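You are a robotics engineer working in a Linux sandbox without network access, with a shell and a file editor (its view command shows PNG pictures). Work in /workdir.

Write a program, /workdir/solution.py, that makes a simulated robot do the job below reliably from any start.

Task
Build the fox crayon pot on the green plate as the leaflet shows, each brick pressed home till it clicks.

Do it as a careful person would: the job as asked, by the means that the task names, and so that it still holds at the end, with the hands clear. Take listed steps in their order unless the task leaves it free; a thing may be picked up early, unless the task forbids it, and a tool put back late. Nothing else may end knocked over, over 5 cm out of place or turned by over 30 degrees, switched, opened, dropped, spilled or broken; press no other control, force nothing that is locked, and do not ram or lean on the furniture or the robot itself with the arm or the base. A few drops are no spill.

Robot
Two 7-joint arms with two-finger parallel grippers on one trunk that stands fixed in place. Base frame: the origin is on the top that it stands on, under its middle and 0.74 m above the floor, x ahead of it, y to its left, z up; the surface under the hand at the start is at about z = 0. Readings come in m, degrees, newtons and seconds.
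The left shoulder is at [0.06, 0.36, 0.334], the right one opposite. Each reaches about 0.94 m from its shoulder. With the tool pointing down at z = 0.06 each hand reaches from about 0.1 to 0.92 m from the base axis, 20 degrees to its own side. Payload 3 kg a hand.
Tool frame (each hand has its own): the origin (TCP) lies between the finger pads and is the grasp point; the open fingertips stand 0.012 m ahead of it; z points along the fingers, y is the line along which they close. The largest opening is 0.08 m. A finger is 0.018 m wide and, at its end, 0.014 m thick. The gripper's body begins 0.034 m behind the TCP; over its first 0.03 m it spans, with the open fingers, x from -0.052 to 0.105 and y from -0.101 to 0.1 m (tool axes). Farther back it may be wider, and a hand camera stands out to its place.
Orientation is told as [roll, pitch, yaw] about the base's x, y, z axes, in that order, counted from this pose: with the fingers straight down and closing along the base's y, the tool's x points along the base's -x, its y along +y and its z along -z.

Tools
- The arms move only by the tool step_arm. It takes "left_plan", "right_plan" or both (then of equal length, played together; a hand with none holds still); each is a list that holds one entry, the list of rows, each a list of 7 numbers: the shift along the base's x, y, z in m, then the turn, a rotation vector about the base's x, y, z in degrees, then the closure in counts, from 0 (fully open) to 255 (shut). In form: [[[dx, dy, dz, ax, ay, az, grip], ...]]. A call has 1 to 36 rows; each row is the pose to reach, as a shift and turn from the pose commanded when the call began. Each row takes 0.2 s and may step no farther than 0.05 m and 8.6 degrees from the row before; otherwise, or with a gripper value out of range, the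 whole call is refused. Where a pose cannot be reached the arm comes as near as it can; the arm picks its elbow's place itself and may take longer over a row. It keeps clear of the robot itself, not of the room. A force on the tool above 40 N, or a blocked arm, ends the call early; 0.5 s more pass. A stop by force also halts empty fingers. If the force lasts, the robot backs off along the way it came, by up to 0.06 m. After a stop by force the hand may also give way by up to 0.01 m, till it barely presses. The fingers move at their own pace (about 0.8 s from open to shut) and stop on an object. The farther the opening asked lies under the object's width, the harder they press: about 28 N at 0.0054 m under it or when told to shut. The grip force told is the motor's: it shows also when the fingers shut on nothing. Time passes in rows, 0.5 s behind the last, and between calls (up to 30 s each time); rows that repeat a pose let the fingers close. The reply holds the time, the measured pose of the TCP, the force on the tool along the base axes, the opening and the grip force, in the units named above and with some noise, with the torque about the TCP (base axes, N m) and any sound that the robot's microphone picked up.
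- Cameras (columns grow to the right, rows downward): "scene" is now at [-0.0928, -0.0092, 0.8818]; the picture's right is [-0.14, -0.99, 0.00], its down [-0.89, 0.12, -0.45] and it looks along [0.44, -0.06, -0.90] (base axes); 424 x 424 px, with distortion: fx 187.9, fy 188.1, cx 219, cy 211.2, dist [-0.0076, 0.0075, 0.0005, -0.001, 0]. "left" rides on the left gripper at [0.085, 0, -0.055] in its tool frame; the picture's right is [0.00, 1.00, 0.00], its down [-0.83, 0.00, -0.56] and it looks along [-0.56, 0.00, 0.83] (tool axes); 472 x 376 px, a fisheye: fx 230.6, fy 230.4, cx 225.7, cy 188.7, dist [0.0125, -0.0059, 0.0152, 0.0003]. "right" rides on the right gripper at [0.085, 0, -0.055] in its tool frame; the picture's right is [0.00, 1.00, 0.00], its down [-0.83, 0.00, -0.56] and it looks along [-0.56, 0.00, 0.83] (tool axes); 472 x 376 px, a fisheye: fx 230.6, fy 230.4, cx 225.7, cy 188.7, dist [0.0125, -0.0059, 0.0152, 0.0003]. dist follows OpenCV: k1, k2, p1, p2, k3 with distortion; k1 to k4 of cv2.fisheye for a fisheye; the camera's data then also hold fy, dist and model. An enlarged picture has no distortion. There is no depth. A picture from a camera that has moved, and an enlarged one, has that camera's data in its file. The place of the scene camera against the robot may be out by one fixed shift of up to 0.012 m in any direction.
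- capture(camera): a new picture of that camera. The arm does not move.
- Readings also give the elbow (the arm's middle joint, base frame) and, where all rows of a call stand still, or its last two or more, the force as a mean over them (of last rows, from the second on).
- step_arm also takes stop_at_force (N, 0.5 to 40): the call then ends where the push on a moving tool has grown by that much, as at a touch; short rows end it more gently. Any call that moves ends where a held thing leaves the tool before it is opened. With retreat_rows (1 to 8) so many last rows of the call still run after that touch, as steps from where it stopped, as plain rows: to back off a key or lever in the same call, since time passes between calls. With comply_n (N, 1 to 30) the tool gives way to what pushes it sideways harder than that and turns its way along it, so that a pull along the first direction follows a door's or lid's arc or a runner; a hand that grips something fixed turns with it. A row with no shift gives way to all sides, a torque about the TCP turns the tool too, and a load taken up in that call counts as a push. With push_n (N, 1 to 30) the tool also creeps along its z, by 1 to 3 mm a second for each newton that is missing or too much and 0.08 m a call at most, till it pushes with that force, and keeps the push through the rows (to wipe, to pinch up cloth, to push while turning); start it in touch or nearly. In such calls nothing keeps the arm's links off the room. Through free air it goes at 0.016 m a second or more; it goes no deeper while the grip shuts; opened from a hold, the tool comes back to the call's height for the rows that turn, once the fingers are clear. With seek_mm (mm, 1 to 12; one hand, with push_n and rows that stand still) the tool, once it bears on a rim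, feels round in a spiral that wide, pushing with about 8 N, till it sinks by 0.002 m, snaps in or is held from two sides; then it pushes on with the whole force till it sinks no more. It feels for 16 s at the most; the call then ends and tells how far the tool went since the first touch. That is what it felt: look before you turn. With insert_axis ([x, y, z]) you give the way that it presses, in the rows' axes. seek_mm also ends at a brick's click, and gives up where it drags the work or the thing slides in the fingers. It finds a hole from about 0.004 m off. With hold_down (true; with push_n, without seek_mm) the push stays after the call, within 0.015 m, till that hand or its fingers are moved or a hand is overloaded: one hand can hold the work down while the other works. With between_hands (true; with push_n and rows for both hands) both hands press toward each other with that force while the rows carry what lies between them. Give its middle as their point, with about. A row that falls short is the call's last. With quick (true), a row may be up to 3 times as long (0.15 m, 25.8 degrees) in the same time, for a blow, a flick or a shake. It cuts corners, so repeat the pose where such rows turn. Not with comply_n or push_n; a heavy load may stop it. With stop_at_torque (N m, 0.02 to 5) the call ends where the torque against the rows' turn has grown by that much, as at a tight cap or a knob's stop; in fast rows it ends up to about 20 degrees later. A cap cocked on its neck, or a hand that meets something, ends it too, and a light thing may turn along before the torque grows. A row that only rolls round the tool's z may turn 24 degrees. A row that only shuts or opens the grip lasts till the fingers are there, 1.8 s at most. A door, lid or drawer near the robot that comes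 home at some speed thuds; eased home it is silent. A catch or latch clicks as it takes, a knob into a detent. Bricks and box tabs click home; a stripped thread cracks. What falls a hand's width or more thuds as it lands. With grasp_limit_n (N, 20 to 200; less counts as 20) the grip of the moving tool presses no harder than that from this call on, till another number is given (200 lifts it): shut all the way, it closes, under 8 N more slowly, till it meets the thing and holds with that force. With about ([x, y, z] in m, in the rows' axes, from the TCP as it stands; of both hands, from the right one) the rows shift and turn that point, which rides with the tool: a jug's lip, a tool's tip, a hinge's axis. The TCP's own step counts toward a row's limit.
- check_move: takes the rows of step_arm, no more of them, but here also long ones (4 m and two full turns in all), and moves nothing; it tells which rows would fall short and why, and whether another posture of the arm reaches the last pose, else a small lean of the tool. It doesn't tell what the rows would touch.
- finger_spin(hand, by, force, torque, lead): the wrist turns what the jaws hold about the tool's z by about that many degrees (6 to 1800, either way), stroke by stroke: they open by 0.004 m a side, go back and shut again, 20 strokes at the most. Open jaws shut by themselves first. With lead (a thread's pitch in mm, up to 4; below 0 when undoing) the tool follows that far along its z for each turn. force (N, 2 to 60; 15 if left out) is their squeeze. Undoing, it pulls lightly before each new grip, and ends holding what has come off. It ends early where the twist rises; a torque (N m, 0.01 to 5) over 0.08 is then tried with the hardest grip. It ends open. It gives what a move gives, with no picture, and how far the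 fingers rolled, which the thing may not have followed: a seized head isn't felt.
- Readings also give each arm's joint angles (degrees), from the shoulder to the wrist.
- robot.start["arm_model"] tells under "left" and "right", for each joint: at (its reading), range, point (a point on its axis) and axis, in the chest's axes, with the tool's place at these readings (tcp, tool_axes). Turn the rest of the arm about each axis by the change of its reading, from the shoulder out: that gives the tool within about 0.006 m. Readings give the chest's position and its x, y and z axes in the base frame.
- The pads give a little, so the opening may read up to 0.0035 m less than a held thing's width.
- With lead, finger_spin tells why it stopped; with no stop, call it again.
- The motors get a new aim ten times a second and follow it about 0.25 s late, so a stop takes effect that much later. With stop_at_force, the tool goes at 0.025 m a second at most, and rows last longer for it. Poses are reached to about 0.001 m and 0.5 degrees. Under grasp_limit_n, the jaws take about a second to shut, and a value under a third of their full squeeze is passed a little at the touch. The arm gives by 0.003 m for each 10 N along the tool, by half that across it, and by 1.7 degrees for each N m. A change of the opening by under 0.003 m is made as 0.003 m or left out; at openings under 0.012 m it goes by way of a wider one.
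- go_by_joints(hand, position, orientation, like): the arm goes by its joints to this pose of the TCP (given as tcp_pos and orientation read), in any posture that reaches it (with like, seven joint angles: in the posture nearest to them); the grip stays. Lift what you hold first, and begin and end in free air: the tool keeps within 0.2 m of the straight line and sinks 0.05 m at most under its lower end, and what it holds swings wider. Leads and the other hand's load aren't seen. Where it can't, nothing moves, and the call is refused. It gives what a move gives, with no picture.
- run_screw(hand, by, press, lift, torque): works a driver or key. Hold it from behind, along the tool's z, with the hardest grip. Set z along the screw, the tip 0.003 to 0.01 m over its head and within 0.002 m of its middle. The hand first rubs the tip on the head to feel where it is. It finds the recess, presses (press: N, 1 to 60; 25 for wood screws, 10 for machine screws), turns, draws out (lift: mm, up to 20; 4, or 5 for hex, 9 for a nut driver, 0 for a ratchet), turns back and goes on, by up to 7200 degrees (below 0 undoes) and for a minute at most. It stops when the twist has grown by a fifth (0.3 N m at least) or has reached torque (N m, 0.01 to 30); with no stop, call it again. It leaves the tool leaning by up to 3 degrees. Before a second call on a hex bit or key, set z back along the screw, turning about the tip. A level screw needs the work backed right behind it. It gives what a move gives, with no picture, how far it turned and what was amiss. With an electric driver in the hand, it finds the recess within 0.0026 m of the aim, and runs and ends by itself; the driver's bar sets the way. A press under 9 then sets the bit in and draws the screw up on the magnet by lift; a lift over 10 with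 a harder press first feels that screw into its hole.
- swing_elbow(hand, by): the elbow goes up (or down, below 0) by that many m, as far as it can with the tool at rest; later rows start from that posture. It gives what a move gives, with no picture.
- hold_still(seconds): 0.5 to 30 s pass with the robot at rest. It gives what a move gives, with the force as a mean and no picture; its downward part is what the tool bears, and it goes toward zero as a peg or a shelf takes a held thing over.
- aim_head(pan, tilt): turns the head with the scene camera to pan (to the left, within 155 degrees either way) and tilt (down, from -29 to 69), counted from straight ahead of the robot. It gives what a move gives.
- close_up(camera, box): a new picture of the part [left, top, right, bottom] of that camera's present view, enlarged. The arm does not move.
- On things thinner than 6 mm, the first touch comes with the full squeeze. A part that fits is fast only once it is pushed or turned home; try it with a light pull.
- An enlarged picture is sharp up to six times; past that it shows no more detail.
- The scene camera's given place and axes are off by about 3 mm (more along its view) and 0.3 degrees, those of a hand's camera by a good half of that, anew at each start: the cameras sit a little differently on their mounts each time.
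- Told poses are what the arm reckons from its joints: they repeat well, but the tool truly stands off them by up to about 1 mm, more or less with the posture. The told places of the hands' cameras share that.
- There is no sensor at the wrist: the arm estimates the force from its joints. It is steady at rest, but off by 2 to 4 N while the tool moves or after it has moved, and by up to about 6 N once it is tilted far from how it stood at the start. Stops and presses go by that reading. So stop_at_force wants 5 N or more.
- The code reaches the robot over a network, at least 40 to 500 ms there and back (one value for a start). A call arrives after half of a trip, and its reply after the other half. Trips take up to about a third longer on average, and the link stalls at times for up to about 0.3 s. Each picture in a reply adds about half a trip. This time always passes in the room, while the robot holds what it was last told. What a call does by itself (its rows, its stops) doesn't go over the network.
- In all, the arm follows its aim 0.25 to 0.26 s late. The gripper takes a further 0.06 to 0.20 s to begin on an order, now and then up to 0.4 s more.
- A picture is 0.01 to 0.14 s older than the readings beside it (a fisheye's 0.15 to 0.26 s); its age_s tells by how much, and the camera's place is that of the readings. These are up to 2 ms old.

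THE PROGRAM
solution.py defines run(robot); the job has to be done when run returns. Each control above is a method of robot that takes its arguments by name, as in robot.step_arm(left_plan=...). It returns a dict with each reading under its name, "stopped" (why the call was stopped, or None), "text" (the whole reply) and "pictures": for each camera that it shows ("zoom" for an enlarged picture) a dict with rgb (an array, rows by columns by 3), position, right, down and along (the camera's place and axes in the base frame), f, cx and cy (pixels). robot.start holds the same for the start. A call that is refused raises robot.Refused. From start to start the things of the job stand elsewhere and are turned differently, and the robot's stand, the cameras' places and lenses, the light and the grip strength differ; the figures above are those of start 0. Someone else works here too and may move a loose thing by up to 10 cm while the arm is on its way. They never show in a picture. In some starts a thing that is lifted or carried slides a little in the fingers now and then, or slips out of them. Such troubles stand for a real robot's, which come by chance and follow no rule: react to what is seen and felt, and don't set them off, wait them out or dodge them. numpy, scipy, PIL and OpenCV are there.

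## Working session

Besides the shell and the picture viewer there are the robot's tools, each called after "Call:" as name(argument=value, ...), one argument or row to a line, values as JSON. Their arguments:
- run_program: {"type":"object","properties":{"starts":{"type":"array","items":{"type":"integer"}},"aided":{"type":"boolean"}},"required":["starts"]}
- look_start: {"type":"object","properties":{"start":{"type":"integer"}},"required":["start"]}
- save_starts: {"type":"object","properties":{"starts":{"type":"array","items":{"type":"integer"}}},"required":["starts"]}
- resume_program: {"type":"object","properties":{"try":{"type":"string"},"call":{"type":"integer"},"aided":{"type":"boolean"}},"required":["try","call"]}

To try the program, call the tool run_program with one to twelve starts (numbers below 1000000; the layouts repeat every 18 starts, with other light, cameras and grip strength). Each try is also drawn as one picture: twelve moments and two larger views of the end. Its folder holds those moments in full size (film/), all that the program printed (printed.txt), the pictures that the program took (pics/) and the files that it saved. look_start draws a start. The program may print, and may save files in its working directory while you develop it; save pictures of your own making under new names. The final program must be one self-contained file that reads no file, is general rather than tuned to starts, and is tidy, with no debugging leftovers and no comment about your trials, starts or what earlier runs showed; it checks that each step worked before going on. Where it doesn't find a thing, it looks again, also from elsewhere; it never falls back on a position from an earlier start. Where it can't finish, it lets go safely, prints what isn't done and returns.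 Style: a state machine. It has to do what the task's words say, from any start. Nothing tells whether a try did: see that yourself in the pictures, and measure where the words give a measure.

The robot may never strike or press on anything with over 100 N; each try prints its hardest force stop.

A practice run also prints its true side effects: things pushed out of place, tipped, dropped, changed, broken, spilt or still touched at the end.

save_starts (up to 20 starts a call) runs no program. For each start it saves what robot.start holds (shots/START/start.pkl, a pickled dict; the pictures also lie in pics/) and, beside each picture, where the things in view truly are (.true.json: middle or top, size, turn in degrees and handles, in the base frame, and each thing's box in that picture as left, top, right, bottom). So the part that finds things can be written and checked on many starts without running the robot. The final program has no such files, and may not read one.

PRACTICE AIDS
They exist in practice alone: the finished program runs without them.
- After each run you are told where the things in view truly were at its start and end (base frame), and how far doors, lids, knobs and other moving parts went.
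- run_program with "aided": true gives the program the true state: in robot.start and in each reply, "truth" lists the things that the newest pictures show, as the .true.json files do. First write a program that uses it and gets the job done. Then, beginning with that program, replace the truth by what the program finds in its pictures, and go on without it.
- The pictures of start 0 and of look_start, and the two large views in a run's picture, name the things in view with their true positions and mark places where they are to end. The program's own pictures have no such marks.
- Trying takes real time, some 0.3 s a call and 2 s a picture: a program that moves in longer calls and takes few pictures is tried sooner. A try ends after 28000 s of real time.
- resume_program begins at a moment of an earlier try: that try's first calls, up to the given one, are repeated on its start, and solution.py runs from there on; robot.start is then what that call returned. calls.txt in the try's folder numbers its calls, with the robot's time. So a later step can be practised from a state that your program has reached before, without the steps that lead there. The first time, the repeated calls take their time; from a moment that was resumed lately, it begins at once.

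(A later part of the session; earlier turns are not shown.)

```bash
cd /workdir; ls; ls dev; cat dev/mk.sh; wc -l dev/p*.py; ls runs | tail -20
```

```text
__pycache__
dev
pics
runs
shots
solution.py
start0
an.sh
b1.py
b10.py
b2.py
b3.py
b4.py
b5.py
b6.py
b7.py
b8.py
b9.py
e1.py
e2.py
e3.py
e4.py
e5.py
e6.py
ed.py
exp_drop.py
exp_plate.py
layouts.pkl
lib0.py
mk.sh
mont.py
p1_geometry.py
p2_fit.py
p3_find.py
p4_arm.py
p5_plan.py
p6_job.py
sab.sh
t.py
x1.py
x2.py
x3.py
x4.py
xlib.py
#!/bin/bash
# mk.sh [exp.py] : all parts + xlib (+ experiment);  mk.sh final : tidy program
cd /workdir/dev
if [ "$1" = final ]; then cat p[1-9]_*.py | grep -v '#DBG$' > ../solution.py; else cat p[1-9]_*.py xlib.py $1 > ../solution.py; fi
python3 -m py_compile ../solution.py && wc -l ../solution.py
   272 dev/p1_geometry.py
   208 dev/p2_fit.py
   332 dev/p3_find.py
   209 dev/p4_arm.py
   329 dev/p5_plan.py
   620 dev/p6_job.py
  1970 total
019_start19
019_start3
019_start5
019_start6
019_start7
020_start19
021_start2
022_start2
023_start2
023_start21
023_start5
024_start2
024_start21
024_start5
025_start1
025_start18
025_start7
026_start18
026_start22
026_start7
```

```bash
cd /workdir; for d in runs/026_*; do echo == $d; grep -E "ALIAS|PLATE MOVED|ERROR|Traceback|SAB" $d/log.txt | head -20; tail -3 $d/printed.txt; done
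```

```text
== runs/026_start18
SABOTAGE plate 0 [0.    0.032] (420.00 -52.73 0.00) y-112.22 t(0.00 0.00)
   ALIAS 0.77 [0.25 0.31 0.77 0.82]
   ALIAS 0.81 [0.22 0.27 0.76 0.85]
SABOTAGE plate 1 [0.032 0.032] (416.64 -82.31 0.38) y-111.99 t(0.11 -0.05)
   ALIAS 0.32 [0.32 0.35 0.31 0.31]
   ALIAS 0.34 [0.31 0.43 0.29 0.3 ]
   ALIAS 0.41 [0.33 0.37 0.33 0.49]
SABOTAGE plate early 2 0.016 (384.84 -45.10 0.19) y-112.20 t(-0.04 0.09)
   ALIAS 0.20 [0.18 0.26 0.32 0.16]
   ALIAS 0.37 [0.26 0.44 0.27 0.2 ]
SABOTAGE plate 4 [0.032 0.032] (416.20 -81.97 0.33) y-112.71 t(0.26 0.16)
   ALIAS 0.17 [0.18 0.23 0.12 0.18]
   ALIAS 0.27 [0.17 0.37 0.19 0.3 ]
   ALIAS 0.38 [0.27 0.27 0.27 0.46]
SABOTAGE plate early 6 0.016 (386.45 -37.38 0.52) y-112.71 t(0.26 0.14)
   ALIAS 0.52 [0.21 0.24 0.81 0.54]
SABOTAGE plate 8 [-0.016  0.016] (420.00 -34.91 0.19) y-113.31 t(-0.07 0.08)
   ALIAS 0.22 [0.29 0.17 0.17 0.22]
   ALIAS 0.39 [0.23 0.2  0.26 0.52]
SABOTAGE plate early 10 0.016 (392.55 -31.55 0.86) y-113.37 t(0.04 -0.16)
The fox crayon pot is built.
== runs/026_start22
SABOTAGE plate 0 [-0.032  0.   ] (390.29 22.60 0.00) y-91.22 t(0.00 0.00)
SABOTAGE plate 1 [ 0.032 -0.016] (374.67 -40.39 0.44) y-91.51 t(-0.02 -0.06)
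   ALIAS 0.34 [0.33 0.3  0.42 0.24]
   ALIAS 0.43 [0.33 0.57 0.41 0.34]
   ALIAS 0.58 [0.43 0.85 0.32 0.3 ]
SABOTAGE plate early 2 0.016 (380.57 -20.51 0.35) y-91.79 t(0.02 -0.08)
   ALIAS 0.23 [0.17 0.53 0.49 0.15]
   ALIAS 0.57 [0.2  0.23 0.87 0.47]
SABOTAGE plate 4 [0.016 0.   ] (392.99 -24.61 0.25) y-91.67 t(0.17 0.02)
   ALIAS 0.46 [0.45 0.83 0.23 0.28]
SABOTAGE plate early 6 0.1 (295.53 9.77 0.64) y-91.37 t(0.18 -0.04)
SABOTAGE plate 8 [-0.016  0.   ] (395.49 8.75 0.50) y-91.08 t(-0.00 -0.04)
   ALIAS 0.55 [0.78 0.43 0.24 0.29]
SABOTAGE plate early 10 0.06 (345.45 -37.58 0.79) y-90.63 t(0.13 -0.07)
   PLATE MOVED
SABOTAGE plate 12 [ 0.064 -0.032] (364.77 -70.97 -0.23) y-90.85 t(0.06 -0.23)
SABOTAGE plate early 14 0.03 (373.42 7.11 0.18) y-91.02 t(0.04 -0.08)
   ALIAS 0.24 [0.29 0.24 0.21 0.16]
SABOTAGE plate 16 [ 0.032 -0.032] (367.66 -39.19 0.03) y-90.92 t(0.04 -0.22)
SABOTAGE plate 19 [-0.032 -0.064] (337.76 22.89 0.35) y-90.37 t(-0.05 -0.18)
The fox crayon pot is built.
== runs/026_start7
SABOTAGE plate 0 [ 0.032 -0.032] (342.69 -19.67 0.00) y-69.41 t(0.00 0.00)
SABOTAGE plate 1 [ 0.    -0.032] (332.91 10.03 0.09) y-69.66 t(0.00 -0.07)
   ALIAS 0.55 [0.29 0.2  0.65 0.42]
   ALIAS 0.65 [0.36 0.26 0.87 0.54]
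SABOTAGE plate early 2 0.03 (338.91 38.03 0.05) y-70.19 t(0.04 -0.05)
   ALIAS 0.27 [0.26 0.19 0.34 0.21]
   ALIAS 0.38 [0.43 0.32 0.32 0.25]
   ALIAS 0.48 [0.76 0.39 0.32 0.27]
SABOTAGE plate 4 [0.032 0.032] (407.40 4.37 0.29) y-69.93 t(-0.08 0.03)
SABOTAGE plate early 6 0.016 (352.71 21.12 0.32) y-69.78 t(0.08 -0.18)
   ALIAS 0.59 [0.24 0.3  0.81 0.6 ]
SABOTAGE plate 8 [0. 0.] (368.76 25.09 0.14) y-70.03 t(-0.06 -0.03)
SABOTAGE plate early 10 0.1 (290.83 -34.70 0.16) y-70.20 t(-0.09 -0.14)
SABOTAGE plate 12 [-0.064  0.064] (409.56 106.53 0.64) y-69.61 t(0.16 0.13)
   ALIAS 0.18 [0.21 0.14 0.13 0.19]
SABOTAGE plate early 14 0.016 (355.47 26.54 0.46) y-69.48 t(-0.18 0.06)
   ALIAS 0.45 [0.32 0.34 0.77 0.46]
SABOTAGE plate 16 [-0.064 -0.032] (320.42 75.07 0.26) y-69.39 t(0.01 -0.14)
SABOTAGE plate 19 [-0.032 -0.032] (333.10 44.94 0.08) y-69.49 t(0.03 -0.16)
The fox crayon pot is built.
```

```bash
cd /workdir/dev; cat p1_geometry.py p2_fit.py
```

```text
import re
from collections import Counter
from contextlib import suppress
from functools import cache, cached_property
from itertools import product

import cv2
import numpy as np
from scipy.spatial.transform import Rotation

# ---------------------------------------------------------------- geometry

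PITCH = 0.016
BRICK_H = 0.0192
PLATE_H = 0.0064
STUD_H = 0.0042
STUD_R = 0.00463
BORE_R = 0.00287
WALL = 0.0028
TUBE_RADII = (0.0051, 0.0067)
PLAY = 0.00015
SLOPE_LIP = 0.007
MAT_H = 0.006
UP = np.array([0.0, 0.0, 1.0])


def pose(position=(0, 0, 0), yaw=0.0, turn=None):
    """A 4 x 4 pose from a place and either a yaw (degrees) or a rotation matrix."""
    out = np.eye(4)
    out[:3, :3] = rotation([0, 0, yaw]) if turn is None else turn
    out[:3, 3] = position
    return out


def rotation(vector):
    return Rotation.from_rotvec(np.asarray(vector, float), degrees=True).as_matrix()


def turn_between(start, end):
    """The rotation vector (degrees, base axes) that takes one pose to another."""
    return Rotation.from_matrix(end[:3, :3] @ start[:3, :3].T).as_rotvec(degrees=True)


def moved(frame, shift=(0, 0, 0), turn=(0, 0, 0)):
    """The pose shifted along, and turned on the spot about, the base's axes."""
    return pose(frame[:3, 3] + shift, turn=rotation(turn) @ frame[:3, :3])


def raised(frame, height):
    """The pose lifted to this height, unless it is higher already."""
    return moved(frame, max(0.0, height - frame[2, 3]) * UP)


def apply(frame, points):
    return np.asarray(points, float) @ frame[:3, :3].T + frame[:3, 3]


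def yaw_of(frame):
    return np.degrees(np.arctan2(frame[1, 0], frame[0, 0]))


def tilt_of(frame):
    return np.degrees(np.arccos(np.clip(frame[2, 2], -1, 1)))


def wrap(angle, period=360.0):
    return (angle + period / 2) % period - period / 2


def unit(vectors):
    return vectors / (np.linalg.norm(vectors, axis=-1, keepdims=True) + 1e-12)


def box_planes(low, high):
    """Half-spaces n . p <= d of a box, as rows [n, d]."""
    return np.vstack([np.c_[np.eye(3), high], np.c_[-np.eye(3), -np.asarray(low, float)]])


def moved_planes(frame, planes):
    normals = planes[:, :3] @ frame[:3, :3].T
    return np.c_[normals, planes[:, 3] + normals @ frame[:3, 3]]


def inside_solids(points, solids):
    return np.any([np.zeros(len(points), bool)] + [(points @ planes[:, :3].T < planes[:, 3]).all(1) for planes in solids], 0)


def behind_solids(points, eye, solids):
    """Which points have a convex solid between them and the eye."""
    hidden = np.zeros(len(points), bool)
    rays = unit(eye - points)
    for planes in solids:
        room = planes[:, 3] - 0.00015 - points @ planes[:, :3].T
        rate = rays @ planes[:, :3].T + 1e-12
        reach = room / rate
        enter = np.where(rate < 0, reach, 0).max(1)
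        leave = np.where(rate > 0, reach, np.linalg.norm(eye - points, axis=1)[:, None]).min(1)
        hidden |= np.maximum(enter, 0) < leave
    return hidden


def behind_studs(points, eye, studs):
    """Which points have a stud between them and the eye."""
    if len(studs) == 0:
        return np.zeros(len(points), bool)
    rays = unit(eye - points)
    ends = [(studs[:, 2] + height - points[:, 2:]) / (rays[:, 2:] + 1e-9) for height in (0, STUD_H - 0.0002)]
    low, high = np.maximum(np.minimum(*ends), 0), np.maximum(*ends)
    dx, dy = studs[:, 0] - points[:, :1], studs[:, 1] - points[:, 1:2]
    flat = (rays[:, :2] ** 2).sum(1, keepdims=True) + 1e-9
    nearest = np.clip((dx * rays[:, :1] + dy * rays[:, 1:2]) / flat, low, high)
    miss = np.hypot(dx - nearest * rays[:, :1], dy - nearest * rays[:, 1:2])
    return ((high > low) & (miss < STUD_R - 0.0002)).any(1)


def line_samples(start, end, spacing=0.0016):
    start, end = np.asarray(start, float), np.asarray(end, float)
    count = max(2, int(np.linalg.norm(end - start) / spacing))
    points = start + (np.arange(count)[:, None] + 0.5) / count * (end - start)
    return np.c_[points, np.tile(unit(end - start), (count, 1))]


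def circle_samples(centre, radius, count):
    angles = (np.arange(count) + 0.5) * 2 * np.pi / count
    cos, sin, zero = np.cos(angles), np.sin(angles), np.zeros(count)
    return np.c_[centre + radius * np.c_[cos, sin, zero], -sin, cos, zero]


class Shape:
    """Edges (rows of place and direction), convex solids and studs of a rigid thing."""

    def __init__(self, edges, solids, studs, half, drums=(), underside=()):
        self.body_edges = edges
        self.solids = solids
        self.studs = np.asarray(studs, float).reshape(-1, 3)
        self.drums = list(drums)
        self.half = np.asarray(half)
        rings = [circle_samples(stud + [0, 0, height], radius, count) for stud in self.studs
                 for height, radius, count in ((STUD_H, STUD_R, 12), (STUD_H, BORE_R, 10), (0, STUD_R, 8))]
        self.edges = np.vstack([edges, *rings])
        self.underside = list(underside)

    @cached_property
    def skin(self):
        """Points on the edges and on the faces that look up."""
        line = np.arange(-0.062, 0.063, 0.004)
        grid = np.stack(np.meshgrid(line, line, [0.0]), -1).reshape(-1, 3)
        points = [self.edges[:, :3]]
        for planes in self.solids:
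            roofs = planes[planes[:, 2] > 0.1]
            tops = grid + ((roofs[:, 3] - grid @ roofs[:, :3].T) / roofs[:, 2]).min(1, keepdims=True) * UP
            points.append(tops[(tops @ planes[:, :3].T < planes[:, 3] + 1e-6).all(1)])
        return np.vstack(points)

    def lowest(self, frame):
        return apply(frame, self.edges[:, :3])[:, 2].min()

    def solids_at(self, frame):
        return [moved_planes(frame, planes) for planes in self.solids]

    def outline(self, frame, eye, screens=()):
        """The edges that an eye sees of the shape in this pose, in the shape's own axes, and which are details."""
        inverse = np.linalg.inv(frame)
        eye = apply(inverse, eye)
        edges = [self.edges] + (self.underside if unit(eye)[2] < -0.3 else [])
        details = range(len(self.body_edges), sum(map(len, edges)))
        for foot in self.drums:
            sight = eye[:2] - foot[:2]
            if np.linalg.norm(sight) > 2 * PITCH:
                side = np.arccos((PITCH - PLAY) / np.linalg.norm(sight))
                for angle in np.arctan2(sight[1], sight[0]) + np.array([-side, side]):
                    start = foot + (PITCH - PLAY) * np.array([np.cos(angle), np.sin(angle), 0])
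                    edges.append(line_samples(start, start + BRICK_H * UP))
        edges = np.vstack(edges)
        solids = self.solids + [moved_planes(inverse, planes) for planes in screens]
        shown = np.flatnonzero(~behind_solids(edges[:, :3], eye, solids))
        shown = shown[~behind_studs(edges[shown, :3], eye, self.studs)]
        return edges[shown], (shown >= details.start) & (shown < details.stop)


def stud_grid(columns, rows, height):
    return [((i - (columns - 1) / 2) * PITCH, (j - (rows - 1) / 2) * PITCH, height)
            for i in range(columns) for j in range(rows)]


def prism(profile, half_width):
    """Edges and half-spaces of an anticlockwise x-z profile drawn out along y."""
    edges, planes = [], [[0, 1, 0, half_width], [0, -1, 0, half_width]]
    for (x0, z0), (x1, z1) in zip(profile, profile[1:] + profile[:1]):
        edges.append(line_samples((x0, -half_width, z0), (x0, half_width, z0)))
        edges += [line_samples((x0, y, z0), (x1, y, z1)) for y in (-half_width, half_width)]
        normal = unit(np.array([z1 - z0, 0, x0 - x1]))
        planes.append([*normal, normal @ (x0, 0, z0)])
    return np.vstack(edges), [np.array(planes)]


def hollow(x, y):
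    """The edges that the underside of a box-shaped brick shows: its walls and its tubes."""
    corners = np.array([(-1, -1, 0), (1, -1, 0), (1, 1, 0), (-1, 1, 0)]) * (x - WALL, y - WALL, 0)
    tubes = np.array(stud_grid(round(2 * x / PITCH) - 1, 1, 0))
    return ([line_samples(corners[i - 1], corners[i], 0.003) for i in range(4)]
            + [circle_samples(centre, radius, 18) for centre, radius in product(tubes, TUBE_RADII)])


def block_shape(columns, rows, height):
    x, y = columns * PITCH / 2 - PLAY, rows * PITCH / 2 - PLAY
    return Shape(*prism([(-x, 0), (x, 0), (x, height), (-x, height)], y),
                 stud_grid(columns, rows, height), (x, y), underside=hollow(x, y))


def slope_shape():
    """The studs stand on the -x half and the roof falls toward +x."""
    x = PITCH - PLAY
    profile = [(-x, 0), (x, 0), (x, SLOPE_LIP), (0, BRICK_H), (-x, BRICK_H)]
    return Shape(*prism(profile, x), stud_grid(2, 2, BRICK_H)[:2], (x, x), underside=hollow(x, x))


def round_shape():
    radius = PITCH - PLAY
    edges = np.vstack([circle_samples(height * UP, radius, 60) for height in (0, BRICK_H)])
    walls = circle_samples(np.zeros(3), 1.0, 30)[:, :3]
    planes = np.vstack([np.c_[walls, np.full(30, radius)], [[0, 0, 1, BRICK_H], [0, 0, -1, 0]]])
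    return Shape(edges, [planes], stud_grid(2, 2, BRICK_H), (radius, radius), [np.zeros(3)],
                 [circle_samples(np.zeros(3), 0.8 * PITCH, 50)])


def joined(parts):
    """One shape from (shape, pose) pairs, without the studs that other parts cover."""
    edges = [np.c_[apply(frame, shape.body_edges[:, :3]), shape.body_edges[:, 3:] @ frame[:3, :3].T]
             for shape, frame in parts]
    solids = [planes for shape, frame in parts for planes in shape.solids_at(frame)]
    studs = np.vstack([apply(frame, shape.studs) for shape, frame in parts])
    covered = inside_solids(studs + 0.002 * UP, solids)
    drums = [apply(frame, foot) for shape, frame in parts for foot in shape.drums]
    return Shape(np.vstack(edges), solids, studs[~covered], parts[0][0].half, drums)


SHAPES = {"long": block_shape(4, 2, BRICK_H), "square": block_shape(2, 2, BRICK_H),
          "round": round_shape(), "slope": slope_shape(), "plate": block_shape(8, 8, PLATE_H)}

SYMMETRY = {"long": (0, 180), "square": (0, 90, 180, 270), "round": (0, 90, 180, 270), "slope": (0,)}


# ---------------------------------------------------------------- the model that the leaflet shows

class Slot:
    """A brick's place on the plate: u studs from the left edge and v from the nose's edge."""

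    def __init__(self, step, colour, kind, u, v, layer, yaw=0):
        self.colour, self.kind = colour, kind
        self.name = f"step {step}: {colour} {kind} brick at studs ({u}, {v})"
        self.frame = pose(((u - 4) * PITCH, (v - 4) * PITCH, PLATE_H + layer * BRICK_H), yaw)


MODEL = [Slot(*row) for row in (
    (2, "white", "long", 4, 2, 0, 90),
    (3, "white", "square", 2, 3, 0), (3, "white", "square", 6, 3, 0),
    (4, "orange", "square", 2, 5, 0), (4, "orange", "long", 6, 6, 0, 90), (4, "orange", "long", 3, 7, 0),
    (5, "orange", "long", 6, 4, 1, 90), (5, "orange", "long", 3, 3, 1),
    (6, "orange", "long", 2, 6, 1, 90), (6, "orange", "long", 5, 7, 1),
    (7, "black", "round", 4, 1, 1),
    (8, "orange", "long", 6, 6, 2, 90), (8, "orange", "long", 3, 7, 2), (8, "orange", "square", 2, 5, 2),
    (9, "orange", "square", 4, 3, 2),
    (10, "blue", "round", 2, 3, 2), (10, "blue", "round", 6, 3, 2),
    (11, "brown", "slope", 2, 3, 3), (11, "brown", "slope", 6, 3, 3, 180),
    (12, "white", "round", 4, 7, 3))]


@cache
def work_shape(count):
    """The plate with so many of the model's bricks on it."""
    return joined([(SHAPES["plate"], pose())] + [(SHAPES[slot.kind], slot.frame) for slot in MODEL[:count]])

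# ---------------------------------------------------------------- fitting shapes to pictures

def slopes_of(tone):
    """The products xx, xy and yy of a picture's slopes, summed over its colours."""
    gx = cv2.Scharr(tone, cv2.CV_32F, 1, 0, scale=1 / 32)
    gy = cv2.Scharr(tone, cv2.CV_32F, 0, 1, scale=1 / 32)
    return (gx * gx).sum(2), (gx * gy).sum(2), (gy * gy).sum(2)


def grain_of(raw, smooth):
    """How much each pixel's tone scatters by chance, as told by all pixels of about its brightness."""
    rough = np.linalg.norm(raw - smooth, axis=2)
    level = cv2.blur(np.exp(-2 * smooth).sum(2), (3, 3)) ** 0.5
    order = np.argsort(level[::2, ::2].ravel())
    levels, roughs = (np.array_split(each[::2, ::2].ravel()[order], 10) for each in (level, rough))
    rates = [np.percentile(each, 30) / middle.mean() for each, middle in zip(roughs, levels)]
    return (level * np.interp(level, [each.mean() for each in levels], rates)).astype(np.float32)


class View:
    """An enlarged (pinhole) picture, with the solids that may stand in the way of its sight."""

    BINS = 12

    def __init__(self, picture, screens=()):
        self.rgb = np.asarray(picture["rgb"])
        self.eye = np.array(picture["position"], float)
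        self.axes = unit(np.array([picture["right"], picture["down"], picture["along"]], float))
        self.f = float(picture["f"])
        self.centre = np.array([picture["cx"], picture["cy"]], float)
        self.screens = list(screens)
        self.size = np.array(self.rgb.shape[1::-1])
        raw = self.rgb.astype(np.float32) + 20
        self.smooth = cv2.GaussianBlur(raw, (0, 0), 0.8)
        self.tone = np.log(self.smooth)
        self.grain = grain_of(np.log(raw), self.tone)
        self.unexplained = np.ones(self.rgb.shape[:2], np.uint8)
        self.maps = {}

    def project(self, points):
        seen = (points - self.eye) @ self.axes.T
        return self.centre + self.f * seen[..., :2] / np.maximum(seen[..., 2:], 1e-3)

    def on_plane(self, pixels, height):
        rays = np.concatenate([(pixels - self.centre) / self.f, np.ones_like(pixels[..., :1])], -1) @ self.axes
        return self.eye + rays * (height - self.eye[2]) / rays[..., 2:]

    def inside(self, pixels, margin=2):
        return ((pixels >= margin) & (pixels <= self.size - 1 - margin)).all(-1)

    def scale(self, point):
        """Pixels to the metre at this point."""
        return self.f / max((point - self.eye) @ self.axes[2], 1e-3)

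    def normals(self, points, directions):
        along = unit(self.project(points + 1e-4 * directions) - self.project(points))
        return np.stack([-along[:, 1], along[:, 0]], 1)

    def edge_maps(self, blur):
        """For each direction, how clearly each pixel lies on an edge across it (0 to 1), spread by blur pixels."""
        blur = round(2 * blur) / 2
        if blur not in self.maps:
            xx, xy, yy = slopes_of(self.tone)
            total = xx + yy + self.grain ** 2 + 0.02 ** 2
            maps = [((xx - yy) * np.cos(2 * angle) + 2 * xy * np.sin(2 * angle)) / total
                    for angle in np.arange(self.BINS) * np.pi / self.BINS]
            maps = [np.maximum(each, 0).astype(np.float32) ** 2 * self.unexplained for each in maps]
            self.maps[blur] = np.array([cv2.GaussianBlur(each, (0, 0), blur) if blur else each for each in maps])
        return self.maps[blur]

    def edge_strength(self, pixels, normals, blur):
        bins = np.rint(np.arctan2(normals[:, 1], normals[:, 0]) / np.pi * self.BINS).astype(int) % self.BINS
        spots = np.clip(np.rint(pixels), 0, self.size - 1).astype(int)
        return self.edge_maps(blur)[bins, spots[..., 1], spots[..., 0]] * self.inside(pixels)

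    def edges_near(self, pixels, normals, reach):
        """Offsets along the normals and strengths of the edges within reach of each pixel."""
        steps = np.arange(-np.ceil(2 * reach) - 2, np.ceil(2 * reach) + 3) / 2
        spots = (pixels[:, None] + steps[:, None] * normals[:, None]).astype(np.float32)
        along = (1.3 * normals[:, None, ::-1] * [1, -1]).astype(np.float32)
        left, middle, right = (cv2.remap(self.smooth, each, None, cv2.INTER_CUBIC, borderMode=cv2.BORDER_REPLICATE)
                               for each in (spots - along, spots, spots + along))
        level = (left + middle + right) / 3
        rise = level[:, 2:] - level[:, :-2]
        slope = np.linalg.norm(rise / level.mean(1, keepdims=True), axis=2)
        before, here, after = slope[:, :-2], slope[:, 1:-1], slope[:, 2:]
        peak = (here > before) & (here >= after)
        offsets = steps[2:-2] + np.where(peak, 0.25 * (before - after) / np.minimum(before - 2 * here + after, -1e-9), 0)
        contrast = ((rise[:, 1:-1] / level[:, 2:-2]) ** 2).sum(2)
        askew = (((right - left) / level) ** 2).sum(2)[:, 2:-2]
        grain = cv2.remap(self.grain, spots, None, cv2.INTER_NEAREST, borderMode=cv2.BORDER_REPLICATE)[:, 2:-2]
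        doubt = 0.023 ** 2 + (0.6 * grain) ** 2 + 0.18 * askew
        return offsets, peak * contrast ** 2 / (contrast ** 2 + doubt ** 2)


def seen_edges(view, shape, frame, most=900):
    """Up to so many visible edge samples of the shape that lie in the picture."""
    edges, is_detail = shape.outline(frame, view.eye, view.screens)
    chosen = np.flatnonzero(view.inside(view.project(apply(frame, edges[:, :3])), 4))
    if len(chosen) > most:
        chosen = np.random.default_rng(0).choice(chosen, most, replace=False)
    return edges[chosen], is_detail[chosen]


def search(view, shape, frames, reach, step, most=300):
    """Each pose slid level to where its edges match the picture best: (score, pose) pairs, best first."""
    line = np.arange(-round(reach / step), round(reach / step) + 1) * step
    shifts = np.stack(np.meshgrid(line, line, [0.0]), -1).reshape(-1, 3)
    found = []
    for frame in frames:
        edges, _ = seen_edges(view, shape, frame, most)
        if len(edges) < 30:
            continue
        points = apply(frame, edges[:, :3])
        normals = view.normals(points, edges[:, 3:] @ frame[:3, :3].T)
        blur = 0.5 * step * view.scale(frames[0][:3, 3])
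        scores = view.edge_strength(view.project(points + shifts[:, None]), normals, blur).mean(1)
        found.append((scores.max(), moved(frame, shifts[scores.argmax()])))
    return sorted(found, key=lambda pair: -pair[0])


def refine(views, shape, frame, slack, prior=None, start=0.001):
    """The pose drawn onto the nearest edges; slack (m, m, m, deg, deg, deg) says how far it may be from the prior."""
    prior = frame if prior is None else prior
    stiffness = np.diag(1 / np.r_[slack[:3], np.radians(slack[3:])] ** 2)
    for width in start * np.array([1.0, 0.6, 0.35]):
        sights = []
        for view in views:
            edges, _ = seen_edges(view, shape, frame)
            if len(edges) < 20:
                continue
            points = apply(frame, edges[:, :3])
            pixels, normals = view.project(points), view.normals(points, edges[:, 3:] @ frame[:3, :3].T)
            spread = max(width * view.scale(points.mean(0)), 0.7)
            sights.append((view, edges[:, :3], pixels, normals, spread, *view.edges_near(pixels, normals, 3 * spread)))
        for _ in range(6):
            matrix = stiffness.copy()
            pull = stiffness @ np.r_[prior[:3, 3] - frame[:3, 3], np.radians(turn_between(frame, prior))]
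            for view, local, pixels, normals, spread, offsets, strengths in sights:
                points = apply(frame, local)
                now = view.project(points)
                errors = offsets - ((now - pixels) * normals).sum(1, keepdims=True)
                votes = strengths * np.exp(-0.5 * (errors / spread) ** 2)
                total = votes.sum(1)
                error = (votes * errors).sum(1) / (total + 1e-9)
                weight = total / (total + 0.3) * min(1.0, 150 / len(points)) / 0.7 ** 2
                across = normals @ view.axes[:2] * view.f - ((now - view.centre) * normals).sum(1)[:, None] * view.axes[2]
                across /= ((points - view.eye) @ view.axes[2])[:, None]
                rates = np.c_[across, np.cross(points - frame[:3, 3], across)]
                matrix += rates.T @ (rates * weight[:, None])
                pull += rates.T @ (weight * error)
            change = np.linalg.solve(matrix, pull)
            frame = moved(frame, change[:3], np.degrees(change[3:]))
    return frame


def borne_out(view, frame, edges):
    """How well the picture bears out each of the edge samples, from 0 to 1."""
    points = apply(frame, edges[:, :3])
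    pixels, normals = view.project(points), view.normals(points, edges[:, 3:] @ frame[:3, :3].T)
    spread = max(0.0003 * view.scale(points.mean(0)), 0.8)
    offsets, strengths = view.edges_near(pixels, normals, 2 * spread)
    return (strengths * np.exp(-0.5 * (offsets / spread) ** 2)).max(1)


def match(view, shape, frame, strict=False):
    """How well the picture bears out the shape's body and its details, from 0 to 1; if strict, details have to show."""
    edges, is_detail = seen_edges(view, shape, frame)
    if len(edges) < 20:
        return 0.0
    hits = borne_out(view, frame, edges)
    body = hits[~is_detail].sum() / max((~is_detail).sum(), 10)
    unseen = max(30 - is_detail.sum(), 0)
    return np.sqrt(body * (hits[is_detail].sum() + unseen * body * (not strict)) / (is_detail.sum() + unseen))


def discount(view, shape, frame):
    """Keeps searches in this picture off the edges that a known thing accounts for."""
    edges, _ = seen_edges(view, shape, frame, 9000)
    if len(edges) >= 20:
        edges = edges[borne_out(view, frame, edges) > 0.4]
        strokes = view.project(apply(frame, edges[:, None, :3] + edges[:, None, 3:] * [[-0.0011], [0.0011]]))
        cv2.polylines(view.unexplained, list(np.rint(strokes).astype(np.int32)), False, 0, 3)
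        view.maps.clear()


def settle(view, shape, start, slack):
    """The fit that a start comes to rest in, and how well it matches."""
    fit = refine([view], shape, refine([view], shape, start, slack, start=0.0013), slack, start=0.0006)
    return fit, match(view, shape, fit)


def locate(view, shape, frame, reach, turns=(0,), slack=(0.005, 0.005, 0.005, 3, 3, 3), enough=0.85):
    """The best fit within reach of a guessed pose, and how well it matches; it is shaken while that is not enough."""
    def better(best, starts, reach):
        fits = [settle(view, shape, start, slack) for _, start in search(view, shape, starts, reach, max(0.0008, reach / 12))[:2]]
        return max([best] + fits, key=lambda pair: pair[1])

    best = better((frame, 0.0), [moved(frame, turn=turn * UP) for turn in turns], reach)
    sight = unit(frame[:3, 3] - view.eye)
    crown = pose(shape.studs.mean(0))
    for depth, lean in ((0.003, (0, 0, 0)), (-0.003, (0, 0, 0)), *((0, (x, y, 0)) for x, y in ((6, 0), (-6, 0), (0, 6), (0, -6)))):
        if not 0.25 < best[1] < enough:
            break
        start = best[0] if best[1] > 0.6 else frame
        best = better(best, [moved(start @ crown, depth * sight, lean) @ np.linalg.inv(crown)], 0.002 if best[1] > 0.6 else reach)
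    return best
```

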